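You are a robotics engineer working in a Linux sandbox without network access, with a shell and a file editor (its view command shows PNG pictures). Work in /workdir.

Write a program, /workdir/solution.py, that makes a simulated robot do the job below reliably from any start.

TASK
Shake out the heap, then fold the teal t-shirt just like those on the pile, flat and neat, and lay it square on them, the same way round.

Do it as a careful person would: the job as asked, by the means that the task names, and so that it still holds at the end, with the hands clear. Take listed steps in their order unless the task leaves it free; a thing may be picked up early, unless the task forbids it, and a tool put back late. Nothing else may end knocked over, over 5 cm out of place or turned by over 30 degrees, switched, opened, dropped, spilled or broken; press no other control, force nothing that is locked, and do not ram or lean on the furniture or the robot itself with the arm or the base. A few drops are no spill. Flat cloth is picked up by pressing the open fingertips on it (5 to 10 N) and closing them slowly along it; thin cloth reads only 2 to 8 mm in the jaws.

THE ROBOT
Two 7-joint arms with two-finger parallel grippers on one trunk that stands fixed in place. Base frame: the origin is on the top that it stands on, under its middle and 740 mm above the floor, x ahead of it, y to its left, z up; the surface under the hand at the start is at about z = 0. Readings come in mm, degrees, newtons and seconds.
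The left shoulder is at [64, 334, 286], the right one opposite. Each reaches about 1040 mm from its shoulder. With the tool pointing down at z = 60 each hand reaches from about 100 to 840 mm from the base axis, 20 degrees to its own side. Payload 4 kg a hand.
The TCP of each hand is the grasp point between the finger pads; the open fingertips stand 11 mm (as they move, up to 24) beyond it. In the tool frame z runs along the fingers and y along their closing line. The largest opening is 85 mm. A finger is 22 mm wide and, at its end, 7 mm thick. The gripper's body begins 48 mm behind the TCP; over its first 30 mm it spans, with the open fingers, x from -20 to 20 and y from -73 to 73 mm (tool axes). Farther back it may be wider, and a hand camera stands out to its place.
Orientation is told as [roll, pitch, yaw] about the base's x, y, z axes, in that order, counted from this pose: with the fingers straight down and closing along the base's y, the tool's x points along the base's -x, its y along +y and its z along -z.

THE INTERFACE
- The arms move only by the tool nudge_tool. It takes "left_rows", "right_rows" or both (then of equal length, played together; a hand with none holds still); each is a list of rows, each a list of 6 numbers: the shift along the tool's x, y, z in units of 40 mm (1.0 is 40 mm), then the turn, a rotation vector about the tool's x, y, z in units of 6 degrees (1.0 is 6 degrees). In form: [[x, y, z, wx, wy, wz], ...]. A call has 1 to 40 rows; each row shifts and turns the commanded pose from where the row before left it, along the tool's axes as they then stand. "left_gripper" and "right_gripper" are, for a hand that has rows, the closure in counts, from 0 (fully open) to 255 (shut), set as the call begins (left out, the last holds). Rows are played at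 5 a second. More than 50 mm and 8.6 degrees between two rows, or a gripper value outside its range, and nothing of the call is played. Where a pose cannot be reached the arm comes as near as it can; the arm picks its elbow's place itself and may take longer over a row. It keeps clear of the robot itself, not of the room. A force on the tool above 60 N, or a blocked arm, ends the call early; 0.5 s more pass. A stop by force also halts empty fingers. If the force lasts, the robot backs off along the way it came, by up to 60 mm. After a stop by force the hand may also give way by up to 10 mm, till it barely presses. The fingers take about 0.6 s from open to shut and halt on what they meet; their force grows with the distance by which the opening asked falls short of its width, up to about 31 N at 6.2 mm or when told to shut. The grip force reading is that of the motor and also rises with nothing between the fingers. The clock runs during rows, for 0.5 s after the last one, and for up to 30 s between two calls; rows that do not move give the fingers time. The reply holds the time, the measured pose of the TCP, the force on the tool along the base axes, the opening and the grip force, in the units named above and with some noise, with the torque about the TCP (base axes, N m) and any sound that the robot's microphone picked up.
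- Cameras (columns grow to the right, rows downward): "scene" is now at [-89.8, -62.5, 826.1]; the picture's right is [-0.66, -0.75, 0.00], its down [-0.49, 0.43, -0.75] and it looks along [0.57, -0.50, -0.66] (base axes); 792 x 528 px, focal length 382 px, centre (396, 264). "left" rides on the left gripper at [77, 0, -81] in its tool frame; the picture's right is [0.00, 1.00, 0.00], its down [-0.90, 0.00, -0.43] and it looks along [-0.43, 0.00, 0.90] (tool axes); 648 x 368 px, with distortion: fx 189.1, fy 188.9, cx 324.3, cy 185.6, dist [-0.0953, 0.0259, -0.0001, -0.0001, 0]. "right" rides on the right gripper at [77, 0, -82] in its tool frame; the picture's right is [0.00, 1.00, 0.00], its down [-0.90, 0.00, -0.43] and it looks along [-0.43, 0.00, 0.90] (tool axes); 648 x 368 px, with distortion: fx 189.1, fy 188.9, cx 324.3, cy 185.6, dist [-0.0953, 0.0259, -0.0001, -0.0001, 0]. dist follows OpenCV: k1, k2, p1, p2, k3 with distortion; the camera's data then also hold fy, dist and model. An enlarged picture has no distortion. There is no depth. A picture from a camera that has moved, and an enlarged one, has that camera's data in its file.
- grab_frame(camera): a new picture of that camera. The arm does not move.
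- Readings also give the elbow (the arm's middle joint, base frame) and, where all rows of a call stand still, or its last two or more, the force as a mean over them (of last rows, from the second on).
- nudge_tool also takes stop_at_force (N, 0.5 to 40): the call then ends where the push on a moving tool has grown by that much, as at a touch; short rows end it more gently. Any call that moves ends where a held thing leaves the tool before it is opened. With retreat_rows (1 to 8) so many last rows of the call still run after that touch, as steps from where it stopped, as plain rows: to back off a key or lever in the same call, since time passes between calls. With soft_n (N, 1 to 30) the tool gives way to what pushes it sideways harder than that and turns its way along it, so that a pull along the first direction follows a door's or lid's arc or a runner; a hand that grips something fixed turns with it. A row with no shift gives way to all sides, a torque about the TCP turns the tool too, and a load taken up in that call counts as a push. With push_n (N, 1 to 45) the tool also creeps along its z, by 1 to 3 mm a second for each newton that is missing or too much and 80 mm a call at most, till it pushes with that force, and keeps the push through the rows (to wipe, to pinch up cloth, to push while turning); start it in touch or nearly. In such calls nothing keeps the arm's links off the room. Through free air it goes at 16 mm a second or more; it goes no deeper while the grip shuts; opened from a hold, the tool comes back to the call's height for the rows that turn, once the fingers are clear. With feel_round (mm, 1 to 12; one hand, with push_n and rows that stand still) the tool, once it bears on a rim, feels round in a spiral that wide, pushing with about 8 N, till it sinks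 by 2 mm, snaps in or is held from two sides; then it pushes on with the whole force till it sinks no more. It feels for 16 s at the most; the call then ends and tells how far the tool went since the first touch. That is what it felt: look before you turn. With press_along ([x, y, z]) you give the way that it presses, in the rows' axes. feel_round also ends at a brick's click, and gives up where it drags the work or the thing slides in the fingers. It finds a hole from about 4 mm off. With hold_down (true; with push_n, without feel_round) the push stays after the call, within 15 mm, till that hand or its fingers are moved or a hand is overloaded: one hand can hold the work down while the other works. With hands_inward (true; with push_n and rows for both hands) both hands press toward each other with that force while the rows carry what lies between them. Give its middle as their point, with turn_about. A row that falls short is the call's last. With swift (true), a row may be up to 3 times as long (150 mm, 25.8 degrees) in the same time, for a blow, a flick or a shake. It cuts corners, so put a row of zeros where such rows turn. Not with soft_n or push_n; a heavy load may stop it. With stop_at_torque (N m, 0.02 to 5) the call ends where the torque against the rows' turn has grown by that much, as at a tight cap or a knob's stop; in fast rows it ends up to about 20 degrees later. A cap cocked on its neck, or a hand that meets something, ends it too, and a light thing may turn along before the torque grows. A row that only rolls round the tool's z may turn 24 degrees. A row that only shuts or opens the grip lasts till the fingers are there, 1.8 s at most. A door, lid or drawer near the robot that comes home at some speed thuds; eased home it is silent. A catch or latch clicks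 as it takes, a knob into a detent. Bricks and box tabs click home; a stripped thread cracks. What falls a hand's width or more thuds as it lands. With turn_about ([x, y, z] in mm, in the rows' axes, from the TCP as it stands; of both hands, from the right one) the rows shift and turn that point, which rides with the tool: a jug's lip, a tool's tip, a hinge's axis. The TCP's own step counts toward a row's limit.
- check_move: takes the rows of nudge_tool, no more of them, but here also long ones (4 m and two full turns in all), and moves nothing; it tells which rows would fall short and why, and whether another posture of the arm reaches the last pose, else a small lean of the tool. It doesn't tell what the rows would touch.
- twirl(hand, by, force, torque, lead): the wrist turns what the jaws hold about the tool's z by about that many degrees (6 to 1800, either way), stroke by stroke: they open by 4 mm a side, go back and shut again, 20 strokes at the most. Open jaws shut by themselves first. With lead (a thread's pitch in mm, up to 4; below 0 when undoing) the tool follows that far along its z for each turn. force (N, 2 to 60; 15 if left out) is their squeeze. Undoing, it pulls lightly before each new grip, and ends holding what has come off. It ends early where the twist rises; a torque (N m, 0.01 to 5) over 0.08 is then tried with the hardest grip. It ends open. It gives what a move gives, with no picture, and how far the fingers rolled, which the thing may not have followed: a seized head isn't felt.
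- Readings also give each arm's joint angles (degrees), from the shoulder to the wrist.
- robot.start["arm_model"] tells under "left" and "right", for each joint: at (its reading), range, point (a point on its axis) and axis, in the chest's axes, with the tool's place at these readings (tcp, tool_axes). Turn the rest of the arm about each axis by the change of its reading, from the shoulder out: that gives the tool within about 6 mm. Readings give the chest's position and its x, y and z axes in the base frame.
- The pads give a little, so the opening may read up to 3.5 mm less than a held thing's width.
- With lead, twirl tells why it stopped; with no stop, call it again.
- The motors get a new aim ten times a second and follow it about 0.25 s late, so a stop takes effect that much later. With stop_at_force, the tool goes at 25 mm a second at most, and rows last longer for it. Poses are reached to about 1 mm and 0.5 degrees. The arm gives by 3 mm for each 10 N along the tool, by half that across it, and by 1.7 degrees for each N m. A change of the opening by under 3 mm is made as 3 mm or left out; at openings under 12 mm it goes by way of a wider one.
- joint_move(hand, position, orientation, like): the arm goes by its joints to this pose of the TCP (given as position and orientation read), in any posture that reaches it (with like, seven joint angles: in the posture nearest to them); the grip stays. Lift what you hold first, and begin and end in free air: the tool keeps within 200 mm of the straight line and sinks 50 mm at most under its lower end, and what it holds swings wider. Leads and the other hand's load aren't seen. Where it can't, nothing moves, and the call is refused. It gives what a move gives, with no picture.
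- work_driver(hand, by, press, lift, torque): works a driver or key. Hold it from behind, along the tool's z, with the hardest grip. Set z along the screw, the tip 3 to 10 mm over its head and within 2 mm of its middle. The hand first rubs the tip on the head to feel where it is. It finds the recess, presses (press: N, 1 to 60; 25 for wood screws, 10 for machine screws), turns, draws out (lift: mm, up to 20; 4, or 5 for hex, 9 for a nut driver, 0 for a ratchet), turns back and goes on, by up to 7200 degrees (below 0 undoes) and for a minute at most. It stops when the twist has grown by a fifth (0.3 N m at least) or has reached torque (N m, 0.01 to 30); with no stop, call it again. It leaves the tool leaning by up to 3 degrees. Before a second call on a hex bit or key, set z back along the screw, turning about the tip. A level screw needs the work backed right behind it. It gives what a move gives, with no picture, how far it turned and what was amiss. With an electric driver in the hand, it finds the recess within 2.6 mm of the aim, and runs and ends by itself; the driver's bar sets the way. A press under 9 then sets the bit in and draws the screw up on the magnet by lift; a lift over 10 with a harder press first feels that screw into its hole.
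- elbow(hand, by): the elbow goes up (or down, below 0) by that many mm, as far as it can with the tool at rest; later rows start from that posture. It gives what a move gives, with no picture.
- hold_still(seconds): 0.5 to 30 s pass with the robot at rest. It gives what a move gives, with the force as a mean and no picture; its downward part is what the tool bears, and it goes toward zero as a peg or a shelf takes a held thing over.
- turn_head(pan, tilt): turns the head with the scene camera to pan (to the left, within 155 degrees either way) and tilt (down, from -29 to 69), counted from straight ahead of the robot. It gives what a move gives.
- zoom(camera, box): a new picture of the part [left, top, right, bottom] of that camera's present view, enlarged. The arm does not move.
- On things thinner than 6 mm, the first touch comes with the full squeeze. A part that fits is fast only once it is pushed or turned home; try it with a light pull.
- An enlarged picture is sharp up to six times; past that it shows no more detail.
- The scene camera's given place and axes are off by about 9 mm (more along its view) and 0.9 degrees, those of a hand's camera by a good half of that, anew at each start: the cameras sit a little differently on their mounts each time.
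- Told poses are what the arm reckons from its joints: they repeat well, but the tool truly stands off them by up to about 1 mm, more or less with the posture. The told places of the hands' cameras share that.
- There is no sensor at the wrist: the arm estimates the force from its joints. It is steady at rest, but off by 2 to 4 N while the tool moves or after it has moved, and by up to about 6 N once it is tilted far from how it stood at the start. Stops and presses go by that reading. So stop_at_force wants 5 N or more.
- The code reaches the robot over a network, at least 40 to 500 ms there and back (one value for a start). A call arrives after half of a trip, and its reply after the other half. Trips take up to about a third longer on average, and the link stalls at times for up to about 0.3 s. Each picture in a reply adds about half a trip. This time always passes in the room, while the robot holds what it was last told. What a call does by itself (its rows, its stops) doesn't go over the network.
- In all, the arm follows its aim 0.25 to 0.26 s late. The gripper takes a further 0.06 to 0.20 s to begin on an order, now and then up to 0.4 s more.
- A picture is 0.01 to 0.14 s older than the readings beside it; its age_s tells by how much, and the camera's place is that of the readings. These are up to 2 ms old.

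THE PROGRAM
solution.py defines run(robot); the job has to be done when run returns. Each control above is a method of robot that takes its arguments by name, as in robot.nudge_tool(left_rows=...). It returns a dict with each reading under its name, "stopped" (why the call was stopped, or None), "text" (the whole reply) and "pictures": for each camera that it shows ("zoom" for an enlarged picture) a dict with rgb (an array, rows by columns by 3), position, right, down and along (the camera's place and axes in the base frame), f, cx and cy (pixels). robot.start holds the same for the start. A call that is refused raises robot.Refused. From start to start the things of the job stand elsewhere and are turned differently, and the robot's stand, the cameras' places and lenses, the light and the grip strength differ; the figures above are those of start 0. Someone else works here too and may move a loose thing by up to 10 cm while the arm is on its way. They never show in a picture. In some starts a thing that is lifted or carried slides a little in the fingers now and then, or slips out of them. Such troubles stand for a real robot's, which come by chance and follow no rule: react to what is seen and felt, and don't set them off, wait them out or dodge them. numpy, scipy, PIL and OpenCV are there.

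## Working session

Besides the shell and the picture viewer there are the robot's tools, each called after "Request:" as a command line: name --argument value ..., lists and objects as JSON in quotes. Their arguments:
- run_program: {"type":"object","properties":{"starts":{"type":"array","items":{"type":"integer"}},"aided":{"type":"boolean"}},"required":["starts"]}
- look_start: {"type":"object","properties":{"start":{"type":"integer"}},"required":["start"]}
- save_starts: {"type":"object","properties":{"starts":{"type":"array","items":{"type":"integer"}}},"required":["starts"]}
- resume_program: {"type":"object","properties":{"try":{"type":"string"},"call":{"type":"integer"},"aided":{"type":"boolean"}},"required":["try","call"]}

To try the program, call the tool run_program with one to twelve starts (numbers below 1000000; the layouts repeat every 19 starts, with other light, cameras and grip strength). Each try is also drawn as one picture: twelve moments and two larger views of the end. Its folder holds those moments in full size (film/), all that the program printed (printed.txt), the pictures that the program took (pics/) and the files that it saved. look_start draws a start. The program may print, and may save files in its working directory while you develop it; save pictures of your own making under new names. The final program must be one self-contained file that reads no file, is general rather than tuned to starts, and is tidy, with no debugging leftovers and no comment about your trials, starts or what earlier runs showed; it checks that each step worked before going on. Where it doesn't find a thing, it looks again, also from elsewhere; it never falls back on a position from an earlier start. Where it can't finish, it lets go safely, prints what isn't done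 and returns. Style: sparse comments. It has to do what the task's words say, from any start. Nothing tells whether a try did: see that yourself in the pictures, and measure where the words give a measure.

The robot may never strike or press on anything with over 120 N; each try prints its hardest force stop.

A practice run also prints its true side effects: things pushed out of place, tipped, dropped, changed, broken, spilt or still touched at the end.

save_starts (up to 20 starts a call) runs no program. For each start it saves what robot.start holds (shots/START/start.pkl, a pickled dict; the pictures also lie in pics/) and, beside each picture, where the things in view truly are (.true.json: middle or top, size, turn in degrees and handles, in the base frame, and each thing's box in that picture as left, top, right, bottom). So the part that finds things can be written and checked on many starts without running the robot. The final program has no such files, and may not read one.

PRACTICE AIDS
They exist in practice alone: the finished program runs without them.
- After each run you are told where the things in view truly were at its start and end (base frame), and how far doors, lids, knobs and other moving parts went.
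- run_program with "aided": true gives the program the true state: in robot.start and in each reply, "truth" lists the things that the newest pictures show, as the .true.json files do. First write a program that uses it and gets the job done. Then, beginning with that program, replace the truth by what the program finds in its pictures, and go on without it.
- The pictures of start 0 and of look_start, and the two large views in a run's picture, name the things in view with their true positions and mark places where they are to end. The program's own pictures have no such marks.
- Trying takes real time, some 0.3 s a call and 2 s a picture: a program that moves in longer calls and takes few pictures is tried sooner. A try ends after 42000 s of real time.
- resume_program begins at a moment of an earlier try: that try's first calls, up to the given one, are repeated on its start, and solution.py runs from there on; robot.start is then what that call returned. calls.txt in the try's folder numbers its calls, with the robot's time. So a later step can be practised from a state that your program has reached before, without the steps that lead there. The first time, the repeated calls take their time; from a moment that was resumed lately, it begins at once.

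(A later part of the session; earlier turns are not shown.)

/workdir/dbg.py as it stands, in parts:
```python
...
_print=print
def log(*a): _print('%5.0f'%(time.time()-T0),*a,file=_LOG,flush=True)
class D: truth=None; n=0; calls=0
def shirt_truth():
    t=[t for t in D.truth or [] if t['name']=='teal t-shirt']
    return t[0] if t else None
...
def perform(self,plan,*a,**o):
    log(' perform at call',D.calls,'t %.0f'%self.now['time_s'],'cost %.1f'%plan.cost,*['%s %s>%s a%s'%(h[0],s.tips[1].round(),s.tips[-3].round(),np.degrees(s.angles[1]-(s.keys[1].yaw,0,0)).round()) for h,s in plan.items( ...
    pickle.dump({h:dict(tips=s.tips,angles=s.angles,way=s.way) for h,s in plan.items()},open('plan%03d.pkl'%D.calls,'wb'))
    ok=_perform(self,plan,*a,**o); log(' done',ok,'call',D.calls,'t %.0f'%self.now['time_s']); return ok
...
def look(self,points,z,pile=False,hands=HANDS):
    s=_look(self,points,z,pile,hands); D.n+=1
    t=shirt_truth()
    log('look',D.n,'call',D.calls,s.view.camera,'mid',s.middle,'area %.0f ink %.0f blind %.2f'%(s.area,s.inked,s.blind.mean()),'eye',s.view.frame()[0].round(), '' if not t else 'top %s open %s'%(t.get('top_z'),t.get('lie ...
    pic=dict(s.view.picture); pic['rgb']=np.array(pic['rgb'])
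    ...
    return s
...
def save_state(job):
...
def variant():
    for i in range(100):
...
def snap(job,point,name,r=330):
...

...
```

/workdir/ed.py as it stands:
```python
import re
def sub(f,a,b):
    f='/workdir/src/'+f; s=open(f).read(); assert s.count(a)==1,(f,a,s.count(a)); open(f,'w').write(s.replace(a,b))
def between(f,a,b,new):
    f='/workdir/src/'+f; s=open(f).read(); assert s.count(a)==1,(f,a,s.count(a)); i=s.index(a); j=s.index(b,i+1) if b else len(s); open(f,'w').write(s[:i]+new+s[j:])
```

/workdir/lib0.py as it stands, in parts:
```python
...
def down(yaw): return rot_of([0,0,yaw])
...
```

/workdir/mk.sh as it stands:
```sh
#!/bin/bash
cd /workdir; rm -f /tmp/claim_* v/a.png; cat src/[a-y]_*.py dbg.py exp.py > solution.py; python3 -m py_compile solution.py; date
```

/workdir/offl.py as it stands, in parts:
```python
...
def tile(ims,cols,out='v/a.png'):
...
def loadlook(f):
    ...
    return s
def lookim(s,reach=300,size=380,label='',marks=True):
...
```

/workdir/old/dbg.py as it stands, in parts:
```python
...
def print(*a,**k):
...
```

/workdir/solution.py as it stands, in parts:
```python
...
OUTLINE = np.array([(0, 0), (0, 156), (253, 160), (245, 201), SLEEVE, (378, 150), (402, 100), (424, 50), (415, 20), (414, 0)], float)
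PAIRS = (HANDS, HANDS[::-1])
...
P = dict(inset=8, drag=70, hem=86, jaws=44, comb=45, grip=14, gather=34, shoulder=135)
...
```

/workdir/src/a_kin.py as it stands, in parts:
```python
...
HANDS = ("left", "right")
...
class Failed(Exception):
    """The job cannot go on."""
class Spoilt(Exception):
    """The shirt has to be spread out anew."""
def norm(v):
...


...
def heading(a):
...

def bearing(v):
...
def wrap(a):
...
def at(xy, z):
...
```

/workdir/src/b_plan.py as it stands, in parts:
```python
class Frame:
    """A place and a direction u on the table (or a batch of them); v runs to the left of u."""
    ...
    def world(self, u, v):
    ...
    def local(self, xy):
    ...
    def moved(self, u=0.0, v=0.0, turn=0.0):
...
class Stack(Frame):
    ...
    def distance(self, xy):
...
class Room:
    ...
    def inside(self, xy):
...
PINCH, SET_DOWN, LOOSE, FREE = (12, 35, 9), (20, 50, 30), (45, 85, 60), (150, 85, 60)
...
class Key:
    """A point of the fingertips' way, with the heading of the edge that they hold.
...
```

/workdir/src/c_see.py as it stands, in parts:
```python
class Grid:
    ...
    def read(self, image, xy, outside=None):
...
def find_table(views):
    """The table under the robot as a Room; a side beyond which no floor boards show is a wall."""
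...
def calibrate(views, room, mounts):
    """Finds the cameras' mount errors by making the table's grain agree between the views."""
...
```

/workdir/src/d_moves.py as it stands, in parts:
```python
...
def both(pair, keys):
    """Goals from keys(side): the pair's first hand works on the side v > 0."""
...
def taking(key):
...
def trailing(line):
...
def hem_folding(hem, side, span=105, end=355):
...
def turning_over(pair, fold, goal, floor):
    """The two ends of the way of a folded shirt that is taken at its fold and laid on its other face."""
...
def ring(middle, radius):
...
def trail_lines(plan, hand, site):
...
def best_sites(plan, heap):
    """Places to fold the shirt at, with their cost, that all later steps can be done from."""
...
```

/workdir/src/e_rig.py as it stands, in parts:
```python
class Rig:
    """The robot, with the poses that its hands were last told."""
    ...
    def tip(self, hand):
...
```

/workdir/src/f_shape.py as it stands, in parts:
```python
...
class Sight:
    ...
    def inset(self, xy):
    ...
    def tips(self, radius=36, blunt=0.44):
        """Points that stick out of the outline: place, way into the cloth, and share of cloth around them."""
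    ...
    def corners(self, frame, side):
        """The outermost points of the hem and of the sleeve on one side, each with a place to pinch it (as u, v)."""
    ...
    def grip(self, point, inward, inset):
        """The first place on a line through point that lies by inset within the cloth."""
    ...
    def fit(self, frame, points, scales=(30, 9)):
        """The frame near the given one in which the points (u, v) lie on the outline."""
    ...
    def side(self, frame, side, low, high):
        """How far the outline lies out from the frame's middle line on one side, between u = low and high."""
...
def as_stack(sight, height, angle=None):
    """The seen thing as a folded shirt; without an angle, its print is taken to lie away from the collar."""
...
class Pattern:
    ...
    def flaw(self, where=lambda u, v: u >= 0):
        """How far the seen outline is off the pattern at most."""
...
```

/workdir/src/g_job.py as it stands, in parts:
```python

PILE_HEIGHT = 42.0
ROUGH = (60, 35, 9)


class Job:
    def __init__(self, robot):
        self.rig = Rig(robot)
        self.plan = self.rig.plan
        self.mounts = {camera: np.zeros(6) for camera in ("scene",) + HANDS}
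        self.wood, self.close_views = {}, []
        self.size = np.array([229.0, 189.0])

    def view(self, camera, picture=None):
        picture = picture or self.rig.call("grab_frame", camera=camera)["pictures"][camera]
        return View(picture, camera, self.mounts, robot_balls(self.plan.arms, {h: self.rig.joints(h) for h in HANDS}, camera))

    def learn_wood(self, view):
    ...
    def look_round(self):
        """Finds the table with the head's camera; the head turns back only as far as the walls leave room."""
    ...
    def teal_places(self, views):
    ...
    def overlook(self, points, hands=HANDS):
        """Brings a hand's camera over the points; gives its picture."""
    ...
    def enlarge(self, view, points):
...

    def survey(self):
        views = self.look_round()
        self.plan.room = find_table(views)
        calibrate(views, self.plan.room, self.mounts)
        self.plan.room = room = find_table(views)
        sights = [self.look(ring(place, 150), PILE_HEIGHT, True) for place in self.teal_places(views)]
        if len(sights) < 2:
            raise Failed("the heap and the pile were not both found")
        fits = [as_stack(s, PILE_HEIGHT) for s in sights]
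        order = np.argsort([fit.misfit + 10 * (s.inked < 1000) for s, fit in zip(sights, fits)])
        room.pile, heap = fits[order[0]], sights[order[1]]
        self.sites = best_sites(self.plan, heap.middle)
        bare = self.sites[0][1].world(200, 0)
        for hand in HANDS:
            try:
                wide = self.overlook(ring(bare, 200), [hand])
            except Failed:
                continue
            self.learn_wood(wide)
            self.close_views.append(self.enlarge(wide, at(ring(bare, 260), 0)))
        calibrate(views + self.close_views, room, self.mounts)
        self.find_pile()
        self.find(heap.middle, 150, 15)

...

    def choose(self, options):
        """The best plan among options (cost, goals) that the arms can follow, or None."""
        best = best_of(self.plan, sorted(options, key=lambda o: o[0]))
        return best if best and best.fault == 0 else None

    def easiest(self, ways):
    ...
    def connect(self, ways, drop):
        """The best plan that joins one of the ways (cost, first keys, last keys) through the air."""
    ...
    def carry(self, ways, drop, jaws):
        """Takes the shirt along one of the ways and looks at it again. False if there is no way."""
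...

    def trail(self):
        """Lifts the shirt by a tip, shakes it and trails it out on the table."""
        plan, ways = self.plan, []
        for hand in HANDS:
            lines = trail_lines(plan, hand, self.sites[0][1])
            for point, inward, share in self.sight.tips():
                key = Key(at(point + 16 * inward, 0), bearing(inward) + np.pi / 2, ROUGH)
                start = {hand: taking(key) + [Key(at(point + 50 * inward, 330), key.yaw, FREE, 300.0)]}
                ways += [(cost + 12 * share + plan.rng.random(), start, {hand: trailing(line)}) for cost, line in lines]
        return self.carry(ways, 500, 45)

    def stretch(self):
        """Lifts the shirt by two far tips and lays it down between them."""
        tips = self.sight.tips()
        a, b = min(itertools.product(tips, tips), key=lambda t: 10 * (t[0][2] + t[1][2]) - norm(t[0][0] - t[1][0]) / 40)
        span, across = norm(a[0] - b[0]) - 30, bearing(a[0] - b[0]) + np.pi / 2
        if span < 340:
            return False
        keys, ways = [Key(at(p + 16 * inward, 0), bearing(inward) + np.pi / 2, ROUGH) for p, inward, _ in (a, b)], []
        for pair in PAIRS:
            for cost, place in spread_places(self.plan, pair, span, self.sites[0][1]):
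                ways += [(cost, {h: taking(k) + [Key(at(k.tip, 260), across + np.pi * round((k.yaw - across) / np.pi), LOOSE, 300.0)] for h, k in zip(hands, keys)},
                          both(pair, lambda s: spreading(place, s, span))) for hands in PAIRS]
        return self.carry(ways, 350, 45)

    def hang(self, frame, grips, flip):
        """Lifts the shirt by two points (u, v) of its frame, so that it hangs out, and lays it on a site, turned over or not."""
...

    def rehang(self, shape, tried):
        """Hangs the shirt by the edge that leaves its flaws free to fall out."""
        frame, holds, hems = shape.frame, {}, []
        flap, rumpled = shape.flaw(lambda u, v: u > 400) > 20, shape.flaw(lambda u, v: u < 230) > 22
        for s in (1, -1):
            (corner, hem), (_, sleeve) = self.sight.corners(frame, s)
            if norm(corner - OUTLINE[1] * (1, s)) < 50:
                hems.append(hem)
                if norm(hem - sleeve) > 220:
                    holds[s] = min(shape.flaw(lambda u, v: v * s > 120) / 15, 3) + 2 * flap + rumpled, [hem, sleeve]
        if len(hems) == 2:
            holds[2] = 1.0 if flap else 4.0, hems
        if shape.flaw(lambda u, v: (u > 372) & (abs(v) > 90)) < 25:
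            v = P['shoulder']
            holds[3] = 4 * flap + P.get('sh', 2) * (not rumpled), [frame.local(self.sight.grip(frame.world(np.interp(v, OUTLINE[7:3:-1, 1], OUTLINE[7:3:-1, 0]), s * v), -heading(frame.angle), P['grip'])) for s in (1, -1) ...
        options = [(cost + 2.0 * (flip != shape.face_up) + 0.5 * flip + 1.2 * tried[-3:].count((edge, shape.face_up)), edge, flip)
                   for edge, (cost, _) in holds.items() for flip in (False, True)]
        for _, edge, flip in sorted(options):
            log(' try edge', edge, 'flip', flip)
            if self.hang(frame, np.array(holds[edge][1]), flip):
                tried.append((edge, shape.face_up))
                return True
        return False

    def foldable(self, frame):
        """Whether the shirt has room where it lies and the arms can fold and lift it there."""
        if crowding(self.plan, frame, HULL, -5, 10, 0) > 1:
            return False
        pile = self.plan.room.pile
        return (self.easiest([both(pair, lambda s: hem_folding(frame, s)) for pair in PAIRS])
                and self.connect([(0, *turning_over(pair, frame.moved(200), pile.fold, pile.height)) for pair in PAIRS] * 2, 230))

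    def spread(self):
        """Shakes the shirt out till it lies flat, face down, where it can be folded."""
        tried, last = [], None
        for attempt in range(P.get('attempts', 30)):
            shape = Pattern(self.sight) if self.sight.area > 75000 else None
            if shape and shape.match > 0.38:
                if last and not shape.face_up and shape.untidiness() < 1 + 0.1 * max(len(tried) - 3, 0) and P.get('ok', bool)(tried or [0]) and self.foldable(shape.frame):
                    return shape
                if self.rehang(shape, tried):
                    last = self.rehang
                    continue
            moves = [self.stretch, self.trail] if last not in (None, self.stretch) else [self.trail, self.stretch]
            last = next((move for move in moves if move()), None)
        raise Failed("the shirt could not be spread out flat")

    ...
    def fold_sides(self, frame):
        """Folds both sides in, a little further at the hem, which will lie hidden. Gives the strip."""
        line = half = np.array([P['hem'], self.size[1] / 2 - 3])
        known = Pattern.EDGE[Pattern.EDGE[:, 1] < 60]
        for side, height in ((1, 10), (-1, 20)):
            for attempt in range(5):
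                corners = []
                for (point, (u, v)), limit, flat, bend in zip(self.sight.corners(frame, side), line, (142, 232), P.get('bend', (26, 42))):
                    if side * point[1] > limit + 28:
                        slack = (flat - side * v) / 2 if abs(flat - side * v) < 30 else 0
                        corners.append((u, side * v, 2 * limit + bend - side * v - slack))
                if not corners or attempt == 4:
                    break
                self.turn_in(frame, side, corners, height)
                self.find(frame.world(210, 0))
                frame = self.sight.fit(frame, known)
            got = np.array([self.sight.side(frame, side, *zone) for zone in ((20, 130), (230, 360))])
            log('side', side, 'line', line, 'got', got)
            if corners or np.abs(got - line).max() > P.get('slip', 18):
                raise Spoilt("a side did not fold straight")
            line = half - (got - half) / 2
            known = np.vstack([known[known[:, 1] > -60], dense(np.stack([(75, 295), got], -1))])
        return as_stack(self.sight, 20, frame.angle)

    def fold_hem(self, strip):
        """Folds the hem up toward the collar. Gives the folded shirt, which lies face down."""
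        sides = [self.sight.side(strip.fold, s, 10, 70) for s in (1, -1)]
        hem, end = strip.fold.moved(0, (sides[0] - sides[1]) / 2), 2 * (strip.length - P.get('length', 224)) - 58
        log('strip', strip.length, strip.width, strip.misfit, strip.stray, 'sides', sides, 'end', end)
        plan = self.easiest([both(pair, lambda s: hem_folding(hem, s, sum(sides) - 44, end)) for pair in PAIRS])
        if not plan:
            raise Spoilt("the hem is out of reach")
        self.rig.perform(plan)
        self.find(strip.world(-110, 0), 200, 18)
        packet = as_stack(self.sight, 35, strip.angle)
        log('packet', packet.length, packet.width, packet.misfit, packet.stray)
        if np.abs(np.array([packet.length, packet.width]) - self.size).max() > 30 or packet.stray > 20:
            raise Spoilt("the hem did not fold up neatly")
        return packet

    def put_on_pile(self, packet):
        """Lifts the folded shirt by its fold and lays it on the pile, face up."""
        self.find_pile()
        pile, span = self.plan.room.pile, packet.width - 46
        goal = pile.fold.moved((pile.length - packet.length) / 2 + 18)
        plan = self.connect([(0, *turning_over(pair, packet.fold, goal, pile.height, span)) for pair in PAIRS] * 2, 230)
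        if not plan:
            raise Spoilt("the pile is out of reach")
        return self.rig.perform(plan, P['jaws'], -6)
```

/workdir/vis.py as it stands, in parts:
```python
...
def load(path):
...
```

```bash
cd /workdir && cat offl.py && cat en.py && cat t_pol.py && ls runs | tail -30 | tr '\n' ' ' && sed -n 1,60p src/a_kin.py
```

```text
import glob,json,pickle,time,os
def log(*a): print(*a)
for f in sorted(glob.glob('/workdir/src/[a-y]_*.py')): exec(compile(open(f).read(),f,'exec'))
np.set_printoptions(precision=1,suppress=True,linewidth=170)
def loadpic(path):
    p=json.load(open(path[:-4]+'.json')); p['rgb']=cv2.imread(path)[:,:,::-1].copy(); return p
def startof(i): return pickle.load(open(f'/workdir/shots/{i%19}/start.pkl','rb'))
def show(im): return np.ascontiguousarray(np.clip(im,0,255).astype('u1')[::-1,::-1,::-1])
def pix(grid,xy): 
    i=grid.n-1-grid.index(np.asarray(xy,float)); return np.round(i[...,::-1]).astype(np.int32)
def tile(ims,cols,out='v/a.png'):
    ims=list(ims)
    while len(ims)%cols: ims.append(ims[0]*0)
    cv2.imwrite(out,np.vstack([np.hstack(ims[i:i+cols]) for i in range(0,len(ims),cols)]))
def layout(i):
    i%=19
    P=Planner(startof(i)); P.room=Room(*pickle.load(open('/workdir/rooms.pkl','rb'))[i])
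    x,y,a=pickle.load(open('/workdir/piles.pkl','rb'))[0][i]; a=np.radians(a)
    P.room.pile=Stack(np.array([x,y])+114.5*heading(a),a,229,189,42)
    return P
def base_map(P,g):
    r=P.room
    im=np.zeros((g.n,g.n,3))+40
    im[r.inside(g.xy)>0]=(170,130,90); im[r.from_wall(g.xy)<0]=(120,120,120)
    im[P.from_robot(g.xy)<0]=(0,0,0); im[r.from_pile(g.xy)<0]=(0,120,130)
    if r.pile: im[norm(g.xy-r.pile.origin)<20]=(255,0,0)
    return show(im)
def draw_arms(im,g,P,qs):
    B=[(b,r,h) for h,q in qs.items() for b,r in zip(P.arms[h].balls(q),Arm.RADII)]
    for b,r,h in sorted(B,key=lambda t:t[0][2]):
        c=int(80+b[2]/4); col=(c,c//3,c//3) if h=='left' else (c//3,c//3,c)
        cv2.circle(im,tuple(pix(g,b[:2]).tolist()),int(r/g.cell),col,-1); cv2.circle(im,tuple(pix(g,b[:2]).tolist()),int(r/g.cell),(0,0,0),1)
    return im
def loadlook(f):
    L=pickle.load(open(f,'rb')); room=Room(*L['room'][0])
    if L['room'][1]: room.pile=Stack(*L['room'][1])
    v=View(L['pic'],L['cam'],L['mounts'],L['balls'])
    s=Sight(v,L['wood'],room,L['mid'],L['z'],L['mid'] if L['pile'] else None)
    t=[t for t in L['truth'] or [] if t['name']=='teal t-shirt']
    s.truth=t[0] if t else None; s.L=L; s.room=room
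    return s
def lookim(s,reach=300,size=380,label='',marks=True):
    g=Grid(s.middle,reach,2*reach/size); rgb,_=s.view.top(g,s.z)
    im=show(rgb*min(2.2,95/np.median(s.rgb[s.mask].mean(-1))))
    if marks:
        if s.truth:
            for k,c in enumerate(s.truth['own_corners']+[s.truth['neck']]): cv2.circle(im,tuple(pix(g,c[:2]).tolist()),3,((0,0,255),(0,0,255),(0,255,255),(0,255,255),(255,0,255))[k],-1)
        for p in pix(g,s.outline[::6]): 
            if 0<=p[0]<g.n and 0<=p[1]<g.n: im[p[1],p[0]]=(255,255,255)
    cv2.putText(im,label,(3,14),0,0.5,(0,255,255),1)
    return im,g
from offl import *
import sys
S=int(sys.argv[1]); ims=[]
def rd(f):
    if not os.path.exists(f): return np.zeros((S,S,3),'u1')
    im=cv2.imread(f); return cv2.resize(im,(S,S),interpolation=cv2.INTER_AREA)
for d in sys.argv[2:]:
    if not os.path.exists(d+'/snap_end.png'): continue
    fs=sorted(glob.glob(d+'/look*.pkl')); row=[]
    for f,r in zip((fs[-4],fs[-3],fs[-1]),(240,170,170)):
        s=loadlook(f); im,g=lookim(s,reach=r,size=S,label=d.split('start')[1]+':'+f[-6:-4],marks=False)
        if f==fs[-1]:
            p=s.room.pile; cv2.polylines(im,[pix(g,p.world(np.array([0,0,-p.length,-p.length]),np.array([1,-1,-1,1])*p.width/2))],True,(0,255,255),1)
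        row.append(cv2.resize(im,(S,S)))
    ims+=row+[rd(d+'/snap_%s.png'%n) for n in ('end','hang','hang_left','hang_right')]
tile(ims,7)
from offl import *
def log(*a): print(*a)
class Fake(Job):
    def __init__(s,i,sight):
        s.plan=layout(i); s.sight=sight; s.size=np.array([229.,189]); s.rig=s
        s.sites=[(c,Frame(o,a)) for c,o,a in pickle.load(open('sites.pkl','rb'))[i]]
    def perform(s,plan,*a): print('   perform cost %.1f'%plan.cost,*['%s %s>%s'%(h[0],x.tips[1].round(),x.tips[-3].round()) for h,x in plan.items()]); s.last=plan; return True
    def find(s,*a): pass
if __name__=='__main__':
  for i,k in ((3,7),(3,6),(0,6),(5,9),(7,6),(2,9),(2,5),(14,6),(3,9)):
    s=loadlook('runs/030_start%d/look%02d.pkl'%(i,k)); j=Fake(i,s); t=time.time(); print(i,k)
    if s.area>75000:
        sh=Pattern(s); tr=[]; print(' ',sh.match,sh.untidiness(),sh.face_up,j.rehang(sh,tr),tr,time.time()-t)
        if (i,k)==(3,7):
            print(bool(j.foldable(sh.frame)))
            try: j.fold_sides(sh.frame)
            except Spoilt as e: print(e)
    elif (i,k)==(3,9):
        try: j.fold_hem(as_stack(s,20,np.radians(-14)))
        except Spoilt as e: print(e)
    else: print(j.stretch(),j.trail(),time.time()-t)
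030_start0 030_start1 030_start10 030_start12 030_start14 030_start15 030_start18 030_start2 030_start3 030_start4 030_start5 030_start7 031_start152 031_start153 031_start154 031_start155 031_start156 031_start157 031_start158 031_start159 031_start161 031_start162 031_start164 031_start166 032_start161 033_start161 034_start161 035_start161 036_start161 037_start161 import itertools
import math

import cv2
import numpy as np
from scipy import ndimage, optimize
from scipy.spatial.transform import Rotation

HANDS = ("left", "right")
OTHER = {"left": "right", "right": "left"}
UP = np.array([0.0, 0.0, 1.0])
TOOL_DOWN = np.diag([-1.0, 1.0, -1.0])
POST = np.array([[0.0, 0.0, 0.0], [-160.0, 0.0, 760.0]])
HEAD = np.array([-160.0, 0.0, 830.0])
POST_FOOT = np.array([[-65.0, 0.0], [50.0, 0.0]])


class Failed(Exception):
    """The job cannot go on."""


class Spoilt(Exception):
    """The shirt has to be spread out anew."""


def norm(v):
    v = np.asarray(v)
    return np.sqrt(np.einsum("...i,...i->...", v, v))


def cross(a, b):
    return a[..., [1, 2, 0]] * b[..., [2, 0, 1]] - a[..., [2, 0, 1]] * b[..., [1, 2, 0]]


def dot(a, b):
    return (a * b).sum(-1)


def excess(value, scale):
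    return (np.maximum(value, 0) / scale) ** 2


def unit(v):
    v = np.asarray(v, float)
    return v / np.maximum(norm(v), 1e-9)[..., None]


def heading(a):
    return np.stack([np.cos(a), np.sin(a)], -1)


def bearing(v):
    return np.arctan2(v[..., 1], v[..., 0])


def left_of(v):
    return np.stack([-v[..., 1], v[..., 0]], -1)


def wrap(a):
```

```bash
cd /workdir && cat > /tmp/p.py <<'E'
from offl import *
for d in sorted(glob.glob('runs/03[01]_*')):
    fs=sorted(glob.glob(d+'/look*.pkl'))
    L=pickle.load(open(fs[-1],'rb')); L0=pickle.load(open(fs[min(4,len(fs)-1)],'rb'))
    print(d[5:],np.round(L0['room'][1][2:4]) if L0['room'][1] else None,np.round(L['room'][1][2:4]), len(fs))
print([ {k:v for k,v in t.items()} for t in L['truth']])
E
python3 - <<'E'
import sys; sys.path.insert(0,'/workdir'); exec(open('/tmp/p.py').read())
E
```

```text
030_start0 [215. 175.] [215. 175.] 15
030_start1 [215. 175.] [215. 174.] 13
030_start10 [215. 175.] [215. 175.] 14
030_start12 [213. 174.] [213. 174.] 11
030_start14 [213. 173.] [213. 174.] 20
030_start15 [214. 175.] [214. 175.] 13
030_start18 [214. 174.] [214. 174.] 14
030_start2 [215. 175.] [215. 175.] 15
030_start3 [215. 174.] [215. 174.] 12
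030_start4 [215. 175.] [214. 175.] 14
030_start5 [217. 176.] [217. 176.] 15
030_start7 [214. 174.] [214. 174.] 15
031_start152 [215. 174.] [215. 174.] 13
031_start153 [216. 176.] [216. 176.] 13
031_start154 [215. 175.] [215. 175.] 15
031_start155 [215. 174.] [214. 175.] 16
031_start156 [214. 174.] [215. 175.] 15
031_start157 [216. 175.] [216. 174.] 16
031_start158 [216. 175.] [215. 174.] 14
031_start159 [215. 175.] [215. 175.] 13
031_start161 [215. 174.] [215. 174.] 17
031_start162 [216. 176.] [215. 175.] 17
031_start164 [214. 173.] [214. 173.] 14
031_start166 [215. 174.] [214. 175.] 13
[{'name': 'teal t-shirt', 'centre': [-167.0, 199.0, 50.0], 'corners': [[-104.0, 312.0, 62.0], [-275.0, 276.0, 57.0], [-256.0, 69.0, 53.0], [-56.0, 110.0, 23.0]], 'top_z': 80.0, 'own_corners': [[-33.0, 168.0, 2.0], [-265.0, 146.0, 53.0], [-153.0, 133.0, 43.0], [-115.0, 121.0, 43.0]], 'lies_open': 0.35, 'neck': [-168.0, 69.0, 38.0]}, {'name': 'folded teal t-shirt', 'centre': [-181.0, 188.0, 31.0], 'size': [189.0, 229.0, 21.0], 'yaw': -172.0, 'tilt': 0, 'foot_top_z': [21.0, 42.0]}, {'name': 'folded teal t-shirt', 'centre': [-170.0, 177.0, 10.0], 'size': [189.0, 229.0, 21.0], 'yaw': -174.0, 'tilt': 0, 'foot_top_z': [-2.0, 22.0]}]
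```

```bash
cd /workdir && cat > /tmp/p.py <<'E'
from offl import *
ims=[]
for d in sorted(glob.glob('runs/031_*')):
    fs=sorted(glob.glob(d+'/look*.pkl'))
    Ls=[pickle.load(open(f,'rb')) for f in fs]
    k=[i for i,L in enumerate(Ls) if L['pile']][2]
    s=loadlook(fs[k]); p=as_stack(s,42); F=Frame(p.middle,p.angle)
    print(d[5:],[(F.local(np.array(t['centre'])).round().tolist(),round(float(np.degrees(wrap(np.radians(t['yaw']+90)-p.angle)))),t['size']) for t in Ls[k]['truth'] if 'folded' in t['name']],'misfit %.1f stray %.1f'%(p.misfit,p.stray),'ink',s.inked,F.local(s.grid.xy[s.ink].mean(0)))
    ims.append(lookim(s,reach=160,size=300,marks=False)[0])
tile(ims[:8],4)
E
python3 - <<'E'
import sys; sys.path.insert(0,'/workdir'); exec(open('/tmp/p.py').read())
E
```

```text
031_start152 [([2.0, -1.0], -1, [189.0, 229.0, 21.0])] misfit 2.8 stray 2.5 ink 5764.0 [-47.9   1.1]
031_start153 [] misfit 3.1 stray 2.1 ink 5860.0 [-47.8   0.3]
031_start154 [] misfit 2.8 stray 2.1 ink 5744.0 [-47.1  -0.5]
031_start155 [([0.0, -2.0], 0, [189.0, 229.0, 21.0])] misfit 3.0 stray 2.0 ink 5828.0 [-48.1   0.5]
031_start156 [([1.0, 1.0], 0, [189.0, 229.0, 21.0]), ([7.0, 8.0], -3, [189.0, 229.0, 21.0])] misfit 2.9 stray 2.3 ink 5664.0 [-47.2   0.2]
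031_start157 [([2.0, 0.0], 0, [189.0, 229.0, 21.0])] misfit 2.9 stray 2.2 ink 5716.0 [-47.    0.4]
031_start158 [] misfit 2.9 stray 2.2 ink 6020.0 [-49.2   0.1]
031_start159 [] misfit 2.9 stray 2.0 ink 5584.0 [-46.4  -0.3]
031_start161 [([-2.0, -1.0], 0, [189.0, 229.0, 21.0])] misfit 3.0 stray 2.2 ink 5792.0 [-48.7   0.3]
031_start162 [([0.0, -3.0], 0, [189.0, 229.0, 21.0]), ([12.0, 6.0], -3, [189.0, 229.0, 21.0])] misfit 2.8 stray 2.0 ink 5424.0 [-45.7   0.2]
031_start164 [] misfit 2.8 stray 2.5 ink 5780.0 [-47.2   0.7]
031_start166 [([0.0, -2.0], 0, [189.0, 229.0, 21.0]), ([13.0, 8.0], -2, [189.0, 229.0, 21.0])] misfit 2.9 stray 2.9 ink 5868.0 [-47.8   0.6]
```

View /workdir/v/a.png

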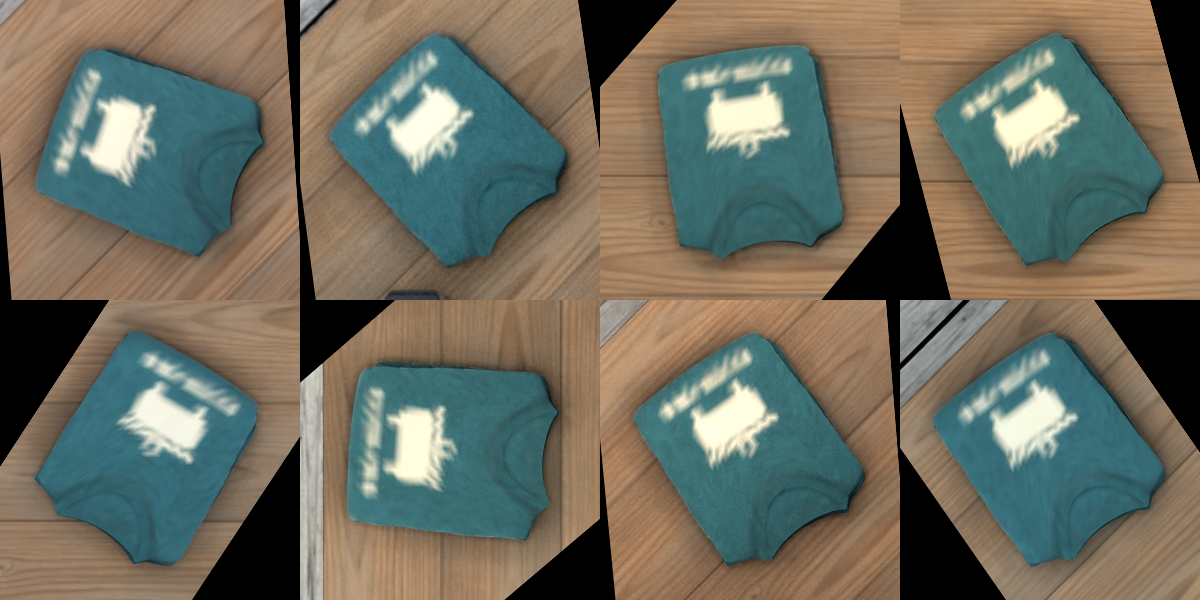

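```bash
cd /workdir && mkdir -p old/r037 && cp src/*.py old/r037/ && python3 - <<'E'
from ed import *
g='g_job.py'
between(g,'PILE_HEIGHT = 42.0','    def view(self','''PILE_HEIGHT = 42.0
HEM_HALF = 76.0
ROUGH = (60, 35, 9)


class Job:
    def __init__(self, robot):
        self.rig = Rig(robot)
        self.plan = self.rig.plan
        self.mounts = {camera: np.zeros(6) for camera in ("scene",) + HANDS}
        self.wood, self.close_views = {}, []

''')
between(g,'    def survey(self)','    def choose(self','''    def spots(self):
        """Places round the robot to look at for what is not found."""
        return [p for p in ring(np.zeros(2), 430)[::2] if self.plan.room.inside(p) > 50]

    def seek(self, middle, reach, z, pile=False):
        for place in [middle] + sorted(self.spots(), key=lambda p: norm(p - middle)):
            with contextlib.suppress(LookupError, Failed):
                return self.look(ring(place, reach), z, pile)
        raise Failed("the pile was not found" if pile else "the shirt was not found")

    def teal_things(self, views):
        sights = []
        for spot in [None] + self.spots():
            if spot is not None:
                with contextlib.suppress(Failed):
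                    views.append(self.overlook(ring(spot, 200)))
            for place in self.teal_places(views):
                with contextlib.suppress(LookupError, Failed):
                    if all(s.inset(place) < -40 for s in sights):
                        sight = self.look(ring(place, 150), PILE_HEIGHT, True)
                        sights += [sight] * all(s.inset(sight.middle) < 0 for s in sights)
            if len(sights) > 1:
                return sights
        raise Failed("the heap and the pile were not both found")

    def survey(self):
        views = self.look_round()
        self.plan.room = find_table(views)
        calibrate(views, self.plan.room, self.mounts)
        self.plan.room = room = find_table(views)
        sights = self.teal_things(views)
        fits = [as_stack(s, PILE_HEIGHT) for s in sights]
        order = np.argsort([fit.misfit + 10 * (s.inked < 1000) for s, fit in zip(sights, fits)])
        room.pile, heap = fits[order[0]], sights[order[1]]
        self.sites = best_sites(self.plan, heap.middle)
        bare = self.sites[0][1].world(200, 0)
        for hand in HANDS:
            with contextlib.suppress(Failed):
                wide = self.overlook(ring(bare, 200), [hand])
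                self.learn_wood(wide)
                self.close_views.append(self.enlarge(wide, at(ring(bare, 260), 0)))
        calibrate(views + self.close_views, room, self.mounts)
        self.find_pile()
        self.size = np.array([room.pile.length, room.pile.width]) + 10
        self.find(heap.middle, 150, 15)

    def find_pile(self):
        """Looks where the pile is now; a sight that is not of the pile alone is passed over."""
        room = self.plan.room
        for _ in range(2):
            pile = as_stack(self.seek(room.pile.middle, 150, PILE_HEIGHT, True), PILE_HEIGHT)
            if max(abs(pile.length - room.pile.length), abs(pile.width - room.pile.width)) < 25:
                room.pile = pile
                return

    def find(self, middle, reach=260, z=8):
        self.sight = self.seek(middle, reach, z)

''')
between(g,'    def trail(self)','    def stretch(self','''    def trail(self, holds=None):
        """Lifts the shirt by a tip (or one of the holds: cost, key, way on), shakes it and trails it out on the table."""
        plan, ways = self.plan, []
        holds = holds or [(12 * share, Key(at(point + 16 * inward, 0), bearing(inward) + np.pi / 2, ROUGH), 34 * inward) for point, inward, share in self.sight.tips()]
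        for hand in HANDS:
            lines = trail_lines(plan, hand, self.sites[0][1])
            for merit, key, way in holds:
                start = {hand: taking(key) + [Key(key.tip + at(way, 330), key.yaw, FREE, 300.0)]}
                ways += [(cost + merit + plan.rng.random(), start, {hand: trailing(line)}) for cost, line in lines]
        return self.carry(ways, 500, 45)

''')
between(g,'    def rehang(self','    def foldable(self','''    def rehang(self, shape, tried):
        """Hangs the shirt by the edge that leaves its flaws free to fall out."""
        frame, holds, hems = shape.frame, {}, []
        flap, rumpled = shape.flaw(lambda u, v: u > 400) > 20, shape.flaw(lambda u, v: u < 230) > 22
        by_side = any(edge in (1, -1) for edge, _ in tried[-1:])
        for s in (1, -1):
            (corner, hem), (_, sleeve) = self.sight.corners(frame, s)
            if norm(corner - OUTLINE[1] * (1, s)) < 50:
                hems.append(hem)
                if norm(hem - sleeve) > 220:
                    holds[s] = 0.02 * min(shape.flaw(lambda u, v: v * s > 120), 80) + 2 * flap + 2.5 * (rumpled and by_side), [hem, sleeve]
        if len(hems) == 2:
            holds["hem"] = 1.0 if flap else 4.0, hems
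        if shape.flaw(lambda u, v: (u > 372) & (abs(v) > 90)) < 25:
            shoulders = [self.sight.grip(frame.world(385, 135 * s), -heading(frame.angle), 14) for s in (1, -1)]
            holds["shoulders"] = 1.5 + 4 * flap + 3 * (not rumpled), frame.local(np.array(shoulders))
        options = [(cost + 2.0 * (flip != shape.face_up) + 0.5 * flip + 1.2 * tried[-3:].count((edge, shape.face_up)), edge, flip)
                   for edge, (cost, _) in holds.items() for flip in (False, True)]
        for _, edge, flip in sorted(options, key=lambda o: o[0]):
            log(' try edge', {'hem': 2, 'shoulders': 3}.get(edge, edge), 'flip', flip)
            if self.hang(frame, np.array(holds[edge][1]), flip):
                tried.append((edge, shape.face_up))
                return True
        return False

''')
sub(g,"range(P.get('attempts', 30))","range(24)")
sub(g," and P.get('ok', bool)(tried or [0])","")
sub(g,"np.array([P['hem'], self.size[1] / 2 - 3])","np.array([HEM_HALF, self.size[1] / 2])")
sub(g,"P.get('bend', (26, 42))","(26, 37 + height / 2)")
sub(g,"P.get('slip', 18)","18")
between(g,'    def fold_hem(self','','''    def fold_hem(self, strip):
        """Folds the hem up toward the collar."""
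        sides = [self.sight.side(strip.fold, s, 10, 70) for s in (1, -1)]
        hem, end = strip.fold.moved(0, (sides[0] - sides[1]) / 2), 2 * (strip.length - self.size[0]) - 56
        log('strip', strip.length, strip.width, strip.misfit, strip.stray, 'sides', sides, 'end', end)
        for attempt in range(3):
            plan = self.easiest([both(pair, lambda s: hem_folding(hem, s, sum(sides) - 44, end)) for pair in PAIRS])
            if plan:
                return self.rig.perform(plan)
        raise Spoilt("the hem is out of reach")

    def find_packet(self, middle, angle):
        """The folded shirt, which lies face down."""
        self.find(middle, 200, 18)
        packet = as_stack(self.sight, 35, angle)
        log('packet', packet.length, packet.width, packet.misfit, packet.stray)
        if np.abs(np.array([packet.length, packet.width]) - self.size).max() > 25 or packet.stray > 20:
            raise Spoilt("the shirt did not fold up neatly")
        return packet

    def put_on_pile(self, packet):
        """Lifts the folded shirt by its fold and lays it on the pile, face up. False if it did not get there."""
        self.find_pile()
        pile = self.plan.room.pile
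        goal = pile.fold.moved((pile.length - packet.length) / 2 + 8)
        for attempt in range(3):
            plan = self.connect([(0, *turning_over(pair, packet.fold, goal, pile.height)) for pair in PAIRS] * 2, 230)
            if plan:
                self.rig.perform(plan, 44, -6, or_back=True)
                return any(pile.distance(self.rig.tip(h)) < 60 for h in plan)
        raise Spoilt("the pile is out of reach")

    def fold_and_lay(self):
        strip = self.fold_sides(self.spread().frame)
        self.fold_hem(strip)
        for attempt in range(3):
            if self.put_on_pile(self.find_packet(strip.world(-110, 0), strip.angle)):
                return
        raise Spoilt("the folded shirt could not be lifted")

    def take_back(self):
        """Lifts the shirt off the pile."""
        pile = self.plan.room.pile
        holds = [(0, Key(at(pile.world(-70, 0), pile.height + 2), pile.angle + turn, ROUGH), np.zeros(2)) for turn in (0, np.pi / 2)]
        return self.trail(holds)
''')
sub('a_kin.py','import itertools','import contextlib\nimport itertools')
E
cat > exp.py <<'E'
def end_report(job,name='end'):
    p=job.plan.room.pile
    s=job.look(ring(p.middle,150),58,True); t=shirt_truth()
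    T=max([t for t in D.truth if 'folded' in t['name']],key=lambda t:t['centre'][2],default=None)
    F=Frame(T['centre'][:2],np.radians(T['yaw']+90)) if T else Frame(p.middle,p.angle); o=np.array(t['own_corners']+[t['neck']])
    _print('END',D.n,F.local(np.array(t['corners'])).round().astype(int).tolist(),'hem',np.c_[F.local(o),o[:,2]].round().astype(int)[[0,1,4]].tolist(),'gap %.0f'%norm(o[0]-o[1]),'top',t['top_z'])
    snap(job,at(p.middle,50),name,170)
@guarded
def run(robot):
    V=variant()
    job=Job(robot); job.survey(); save_state(job)
    for r in range(2):
        try:
            job.fold_and_lay()
        except Spoilt as e:
            log('SPOILT',e); _print('SPOILT',e); continue
        end_report(job)
        if V%3==0:
            log('take_back',job.take_back()); p=job.plan.room.pile; job.find_pile(); q=job.plan.room.pile
            _print('pile moved',q.middle-p.middle,np.degrees(q.angle-p.angle),'shirt area',job.sight.area)
            snap(job,at(p.middle,50),'back',300)
        return
E
sed -i 's/job.sites=\[(c,Frame(o,a)) for c,o,a in S\[.sites.\]\]; save_state(job)/job.sites=[(c,Frame(o,a)) for c,o,a in S["sites"]]; save_state(job); job.size=np.array([job.plan.room.pile.length,job.plan.room.pile.width])+10/' dbg.py
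./mk.sh; python3 -c "
import numpy as np
print(np.interp(135, np.array([20,50,100,150,249.]),[415,424,402,378,320]))"; grep -n "P\[\|P\.get" src/*.py | cut -c1-120; timeout 500 python3 t_pol.py 2>&1 | tail -30
```

```text
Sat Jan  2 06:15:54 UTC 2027
385.2
src/d_moves.py:77:    v = side * P['span'] / 2
src/d_moves.py:83:    v = side * P['span'] / 2
src/d_moves.py:84:    return [fold.key(225 + P['drag'], v, floor + 250, (25, 8, 50), 230.0, P['twist'] * side), fold.key
src/d_moves.py:85:            fold.key(45, v, floor + 45, None, 130.0), fold.key(6, v, floor + 16, (15, 10, 25), 100.0, 
  0.608058608058608 6.9963896863476425 True True [(1, np.True_)] 1.0144314765930176
0 6
 try edge 1 flip True
 try edge 3 flip True
   perform cost 0.3 l [ 528. -108.   -1.]>[ 656. -202.    8.] r [ 422. -356.   -1.]>[ 719. -468.    8.]
  0.663003663003663 8.764949404320472 True True [('shoulders', np.True_)] 4.490715265274048
5 9
 try edge -1 flip False
 try edge 3 flip False
   perform cost 1.1 r [-320.  -76.   -1.]>[-477.  118.    8.] l [-475.  145.   -1.]>[-647.  -96.    8.]
  0.684981684981685 7.6916703896797 False True [('shoulders', np.False_)] 9.903180837631226
7 6
 try edge -1 flip False
   perform cost 1.5 r [ 362. -403.   -1.]>[ 359. -346.    8.] l [ 564. -172.   -1.]>[ 669. -328.    8.]
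  0.5934065934065934 8.272259277324297 False True [(-1, np.False_)] 3.769935369491577
2 9
 try edge -1 flip False
   perform cost 0.3 l [ 115. -148.   -1.]>[ 143. -154.    8.] r [ 395. -290.   -1.]>[ 445. -251.    8.]
  0.8644688644688645 1.6376594423891273 False True [(-1, np.False_)] 1.0732696056365967
2 5
   perform cost 0.3 l [  90. -172.    0.]>[  30. -155.   12.] r [483.  57.   0.]>[ 456. -312.   12.]
   perform cost 0.2 l [483.  57.   0.]>[ 328. -282.   15.]
True True 1.5605964660644531
14 6
 try edge 2 flip False
   perform cost 0.5 r [-370. -221.   -1.]>[-294. -305.    8.] l [-381.   59.   -1.]>[-217.  -32.    8.]
  0.5384615384615384 11.187362092163104 False True [('hem', np.False_)] 0.9843235015869141
3 9
strip 430.08777310467565 164.83282647530314 4.386913286962789 6.170401682987247 sides [np.float64(73.27266772113192), np.float64(73.36248340373045)] end 346.1755462093513
   perform cost 0.4 l [141.  43.   0.]>[462. -49.  22.] r [113. -55.   0.]>[ 434. -148.   22.]
```

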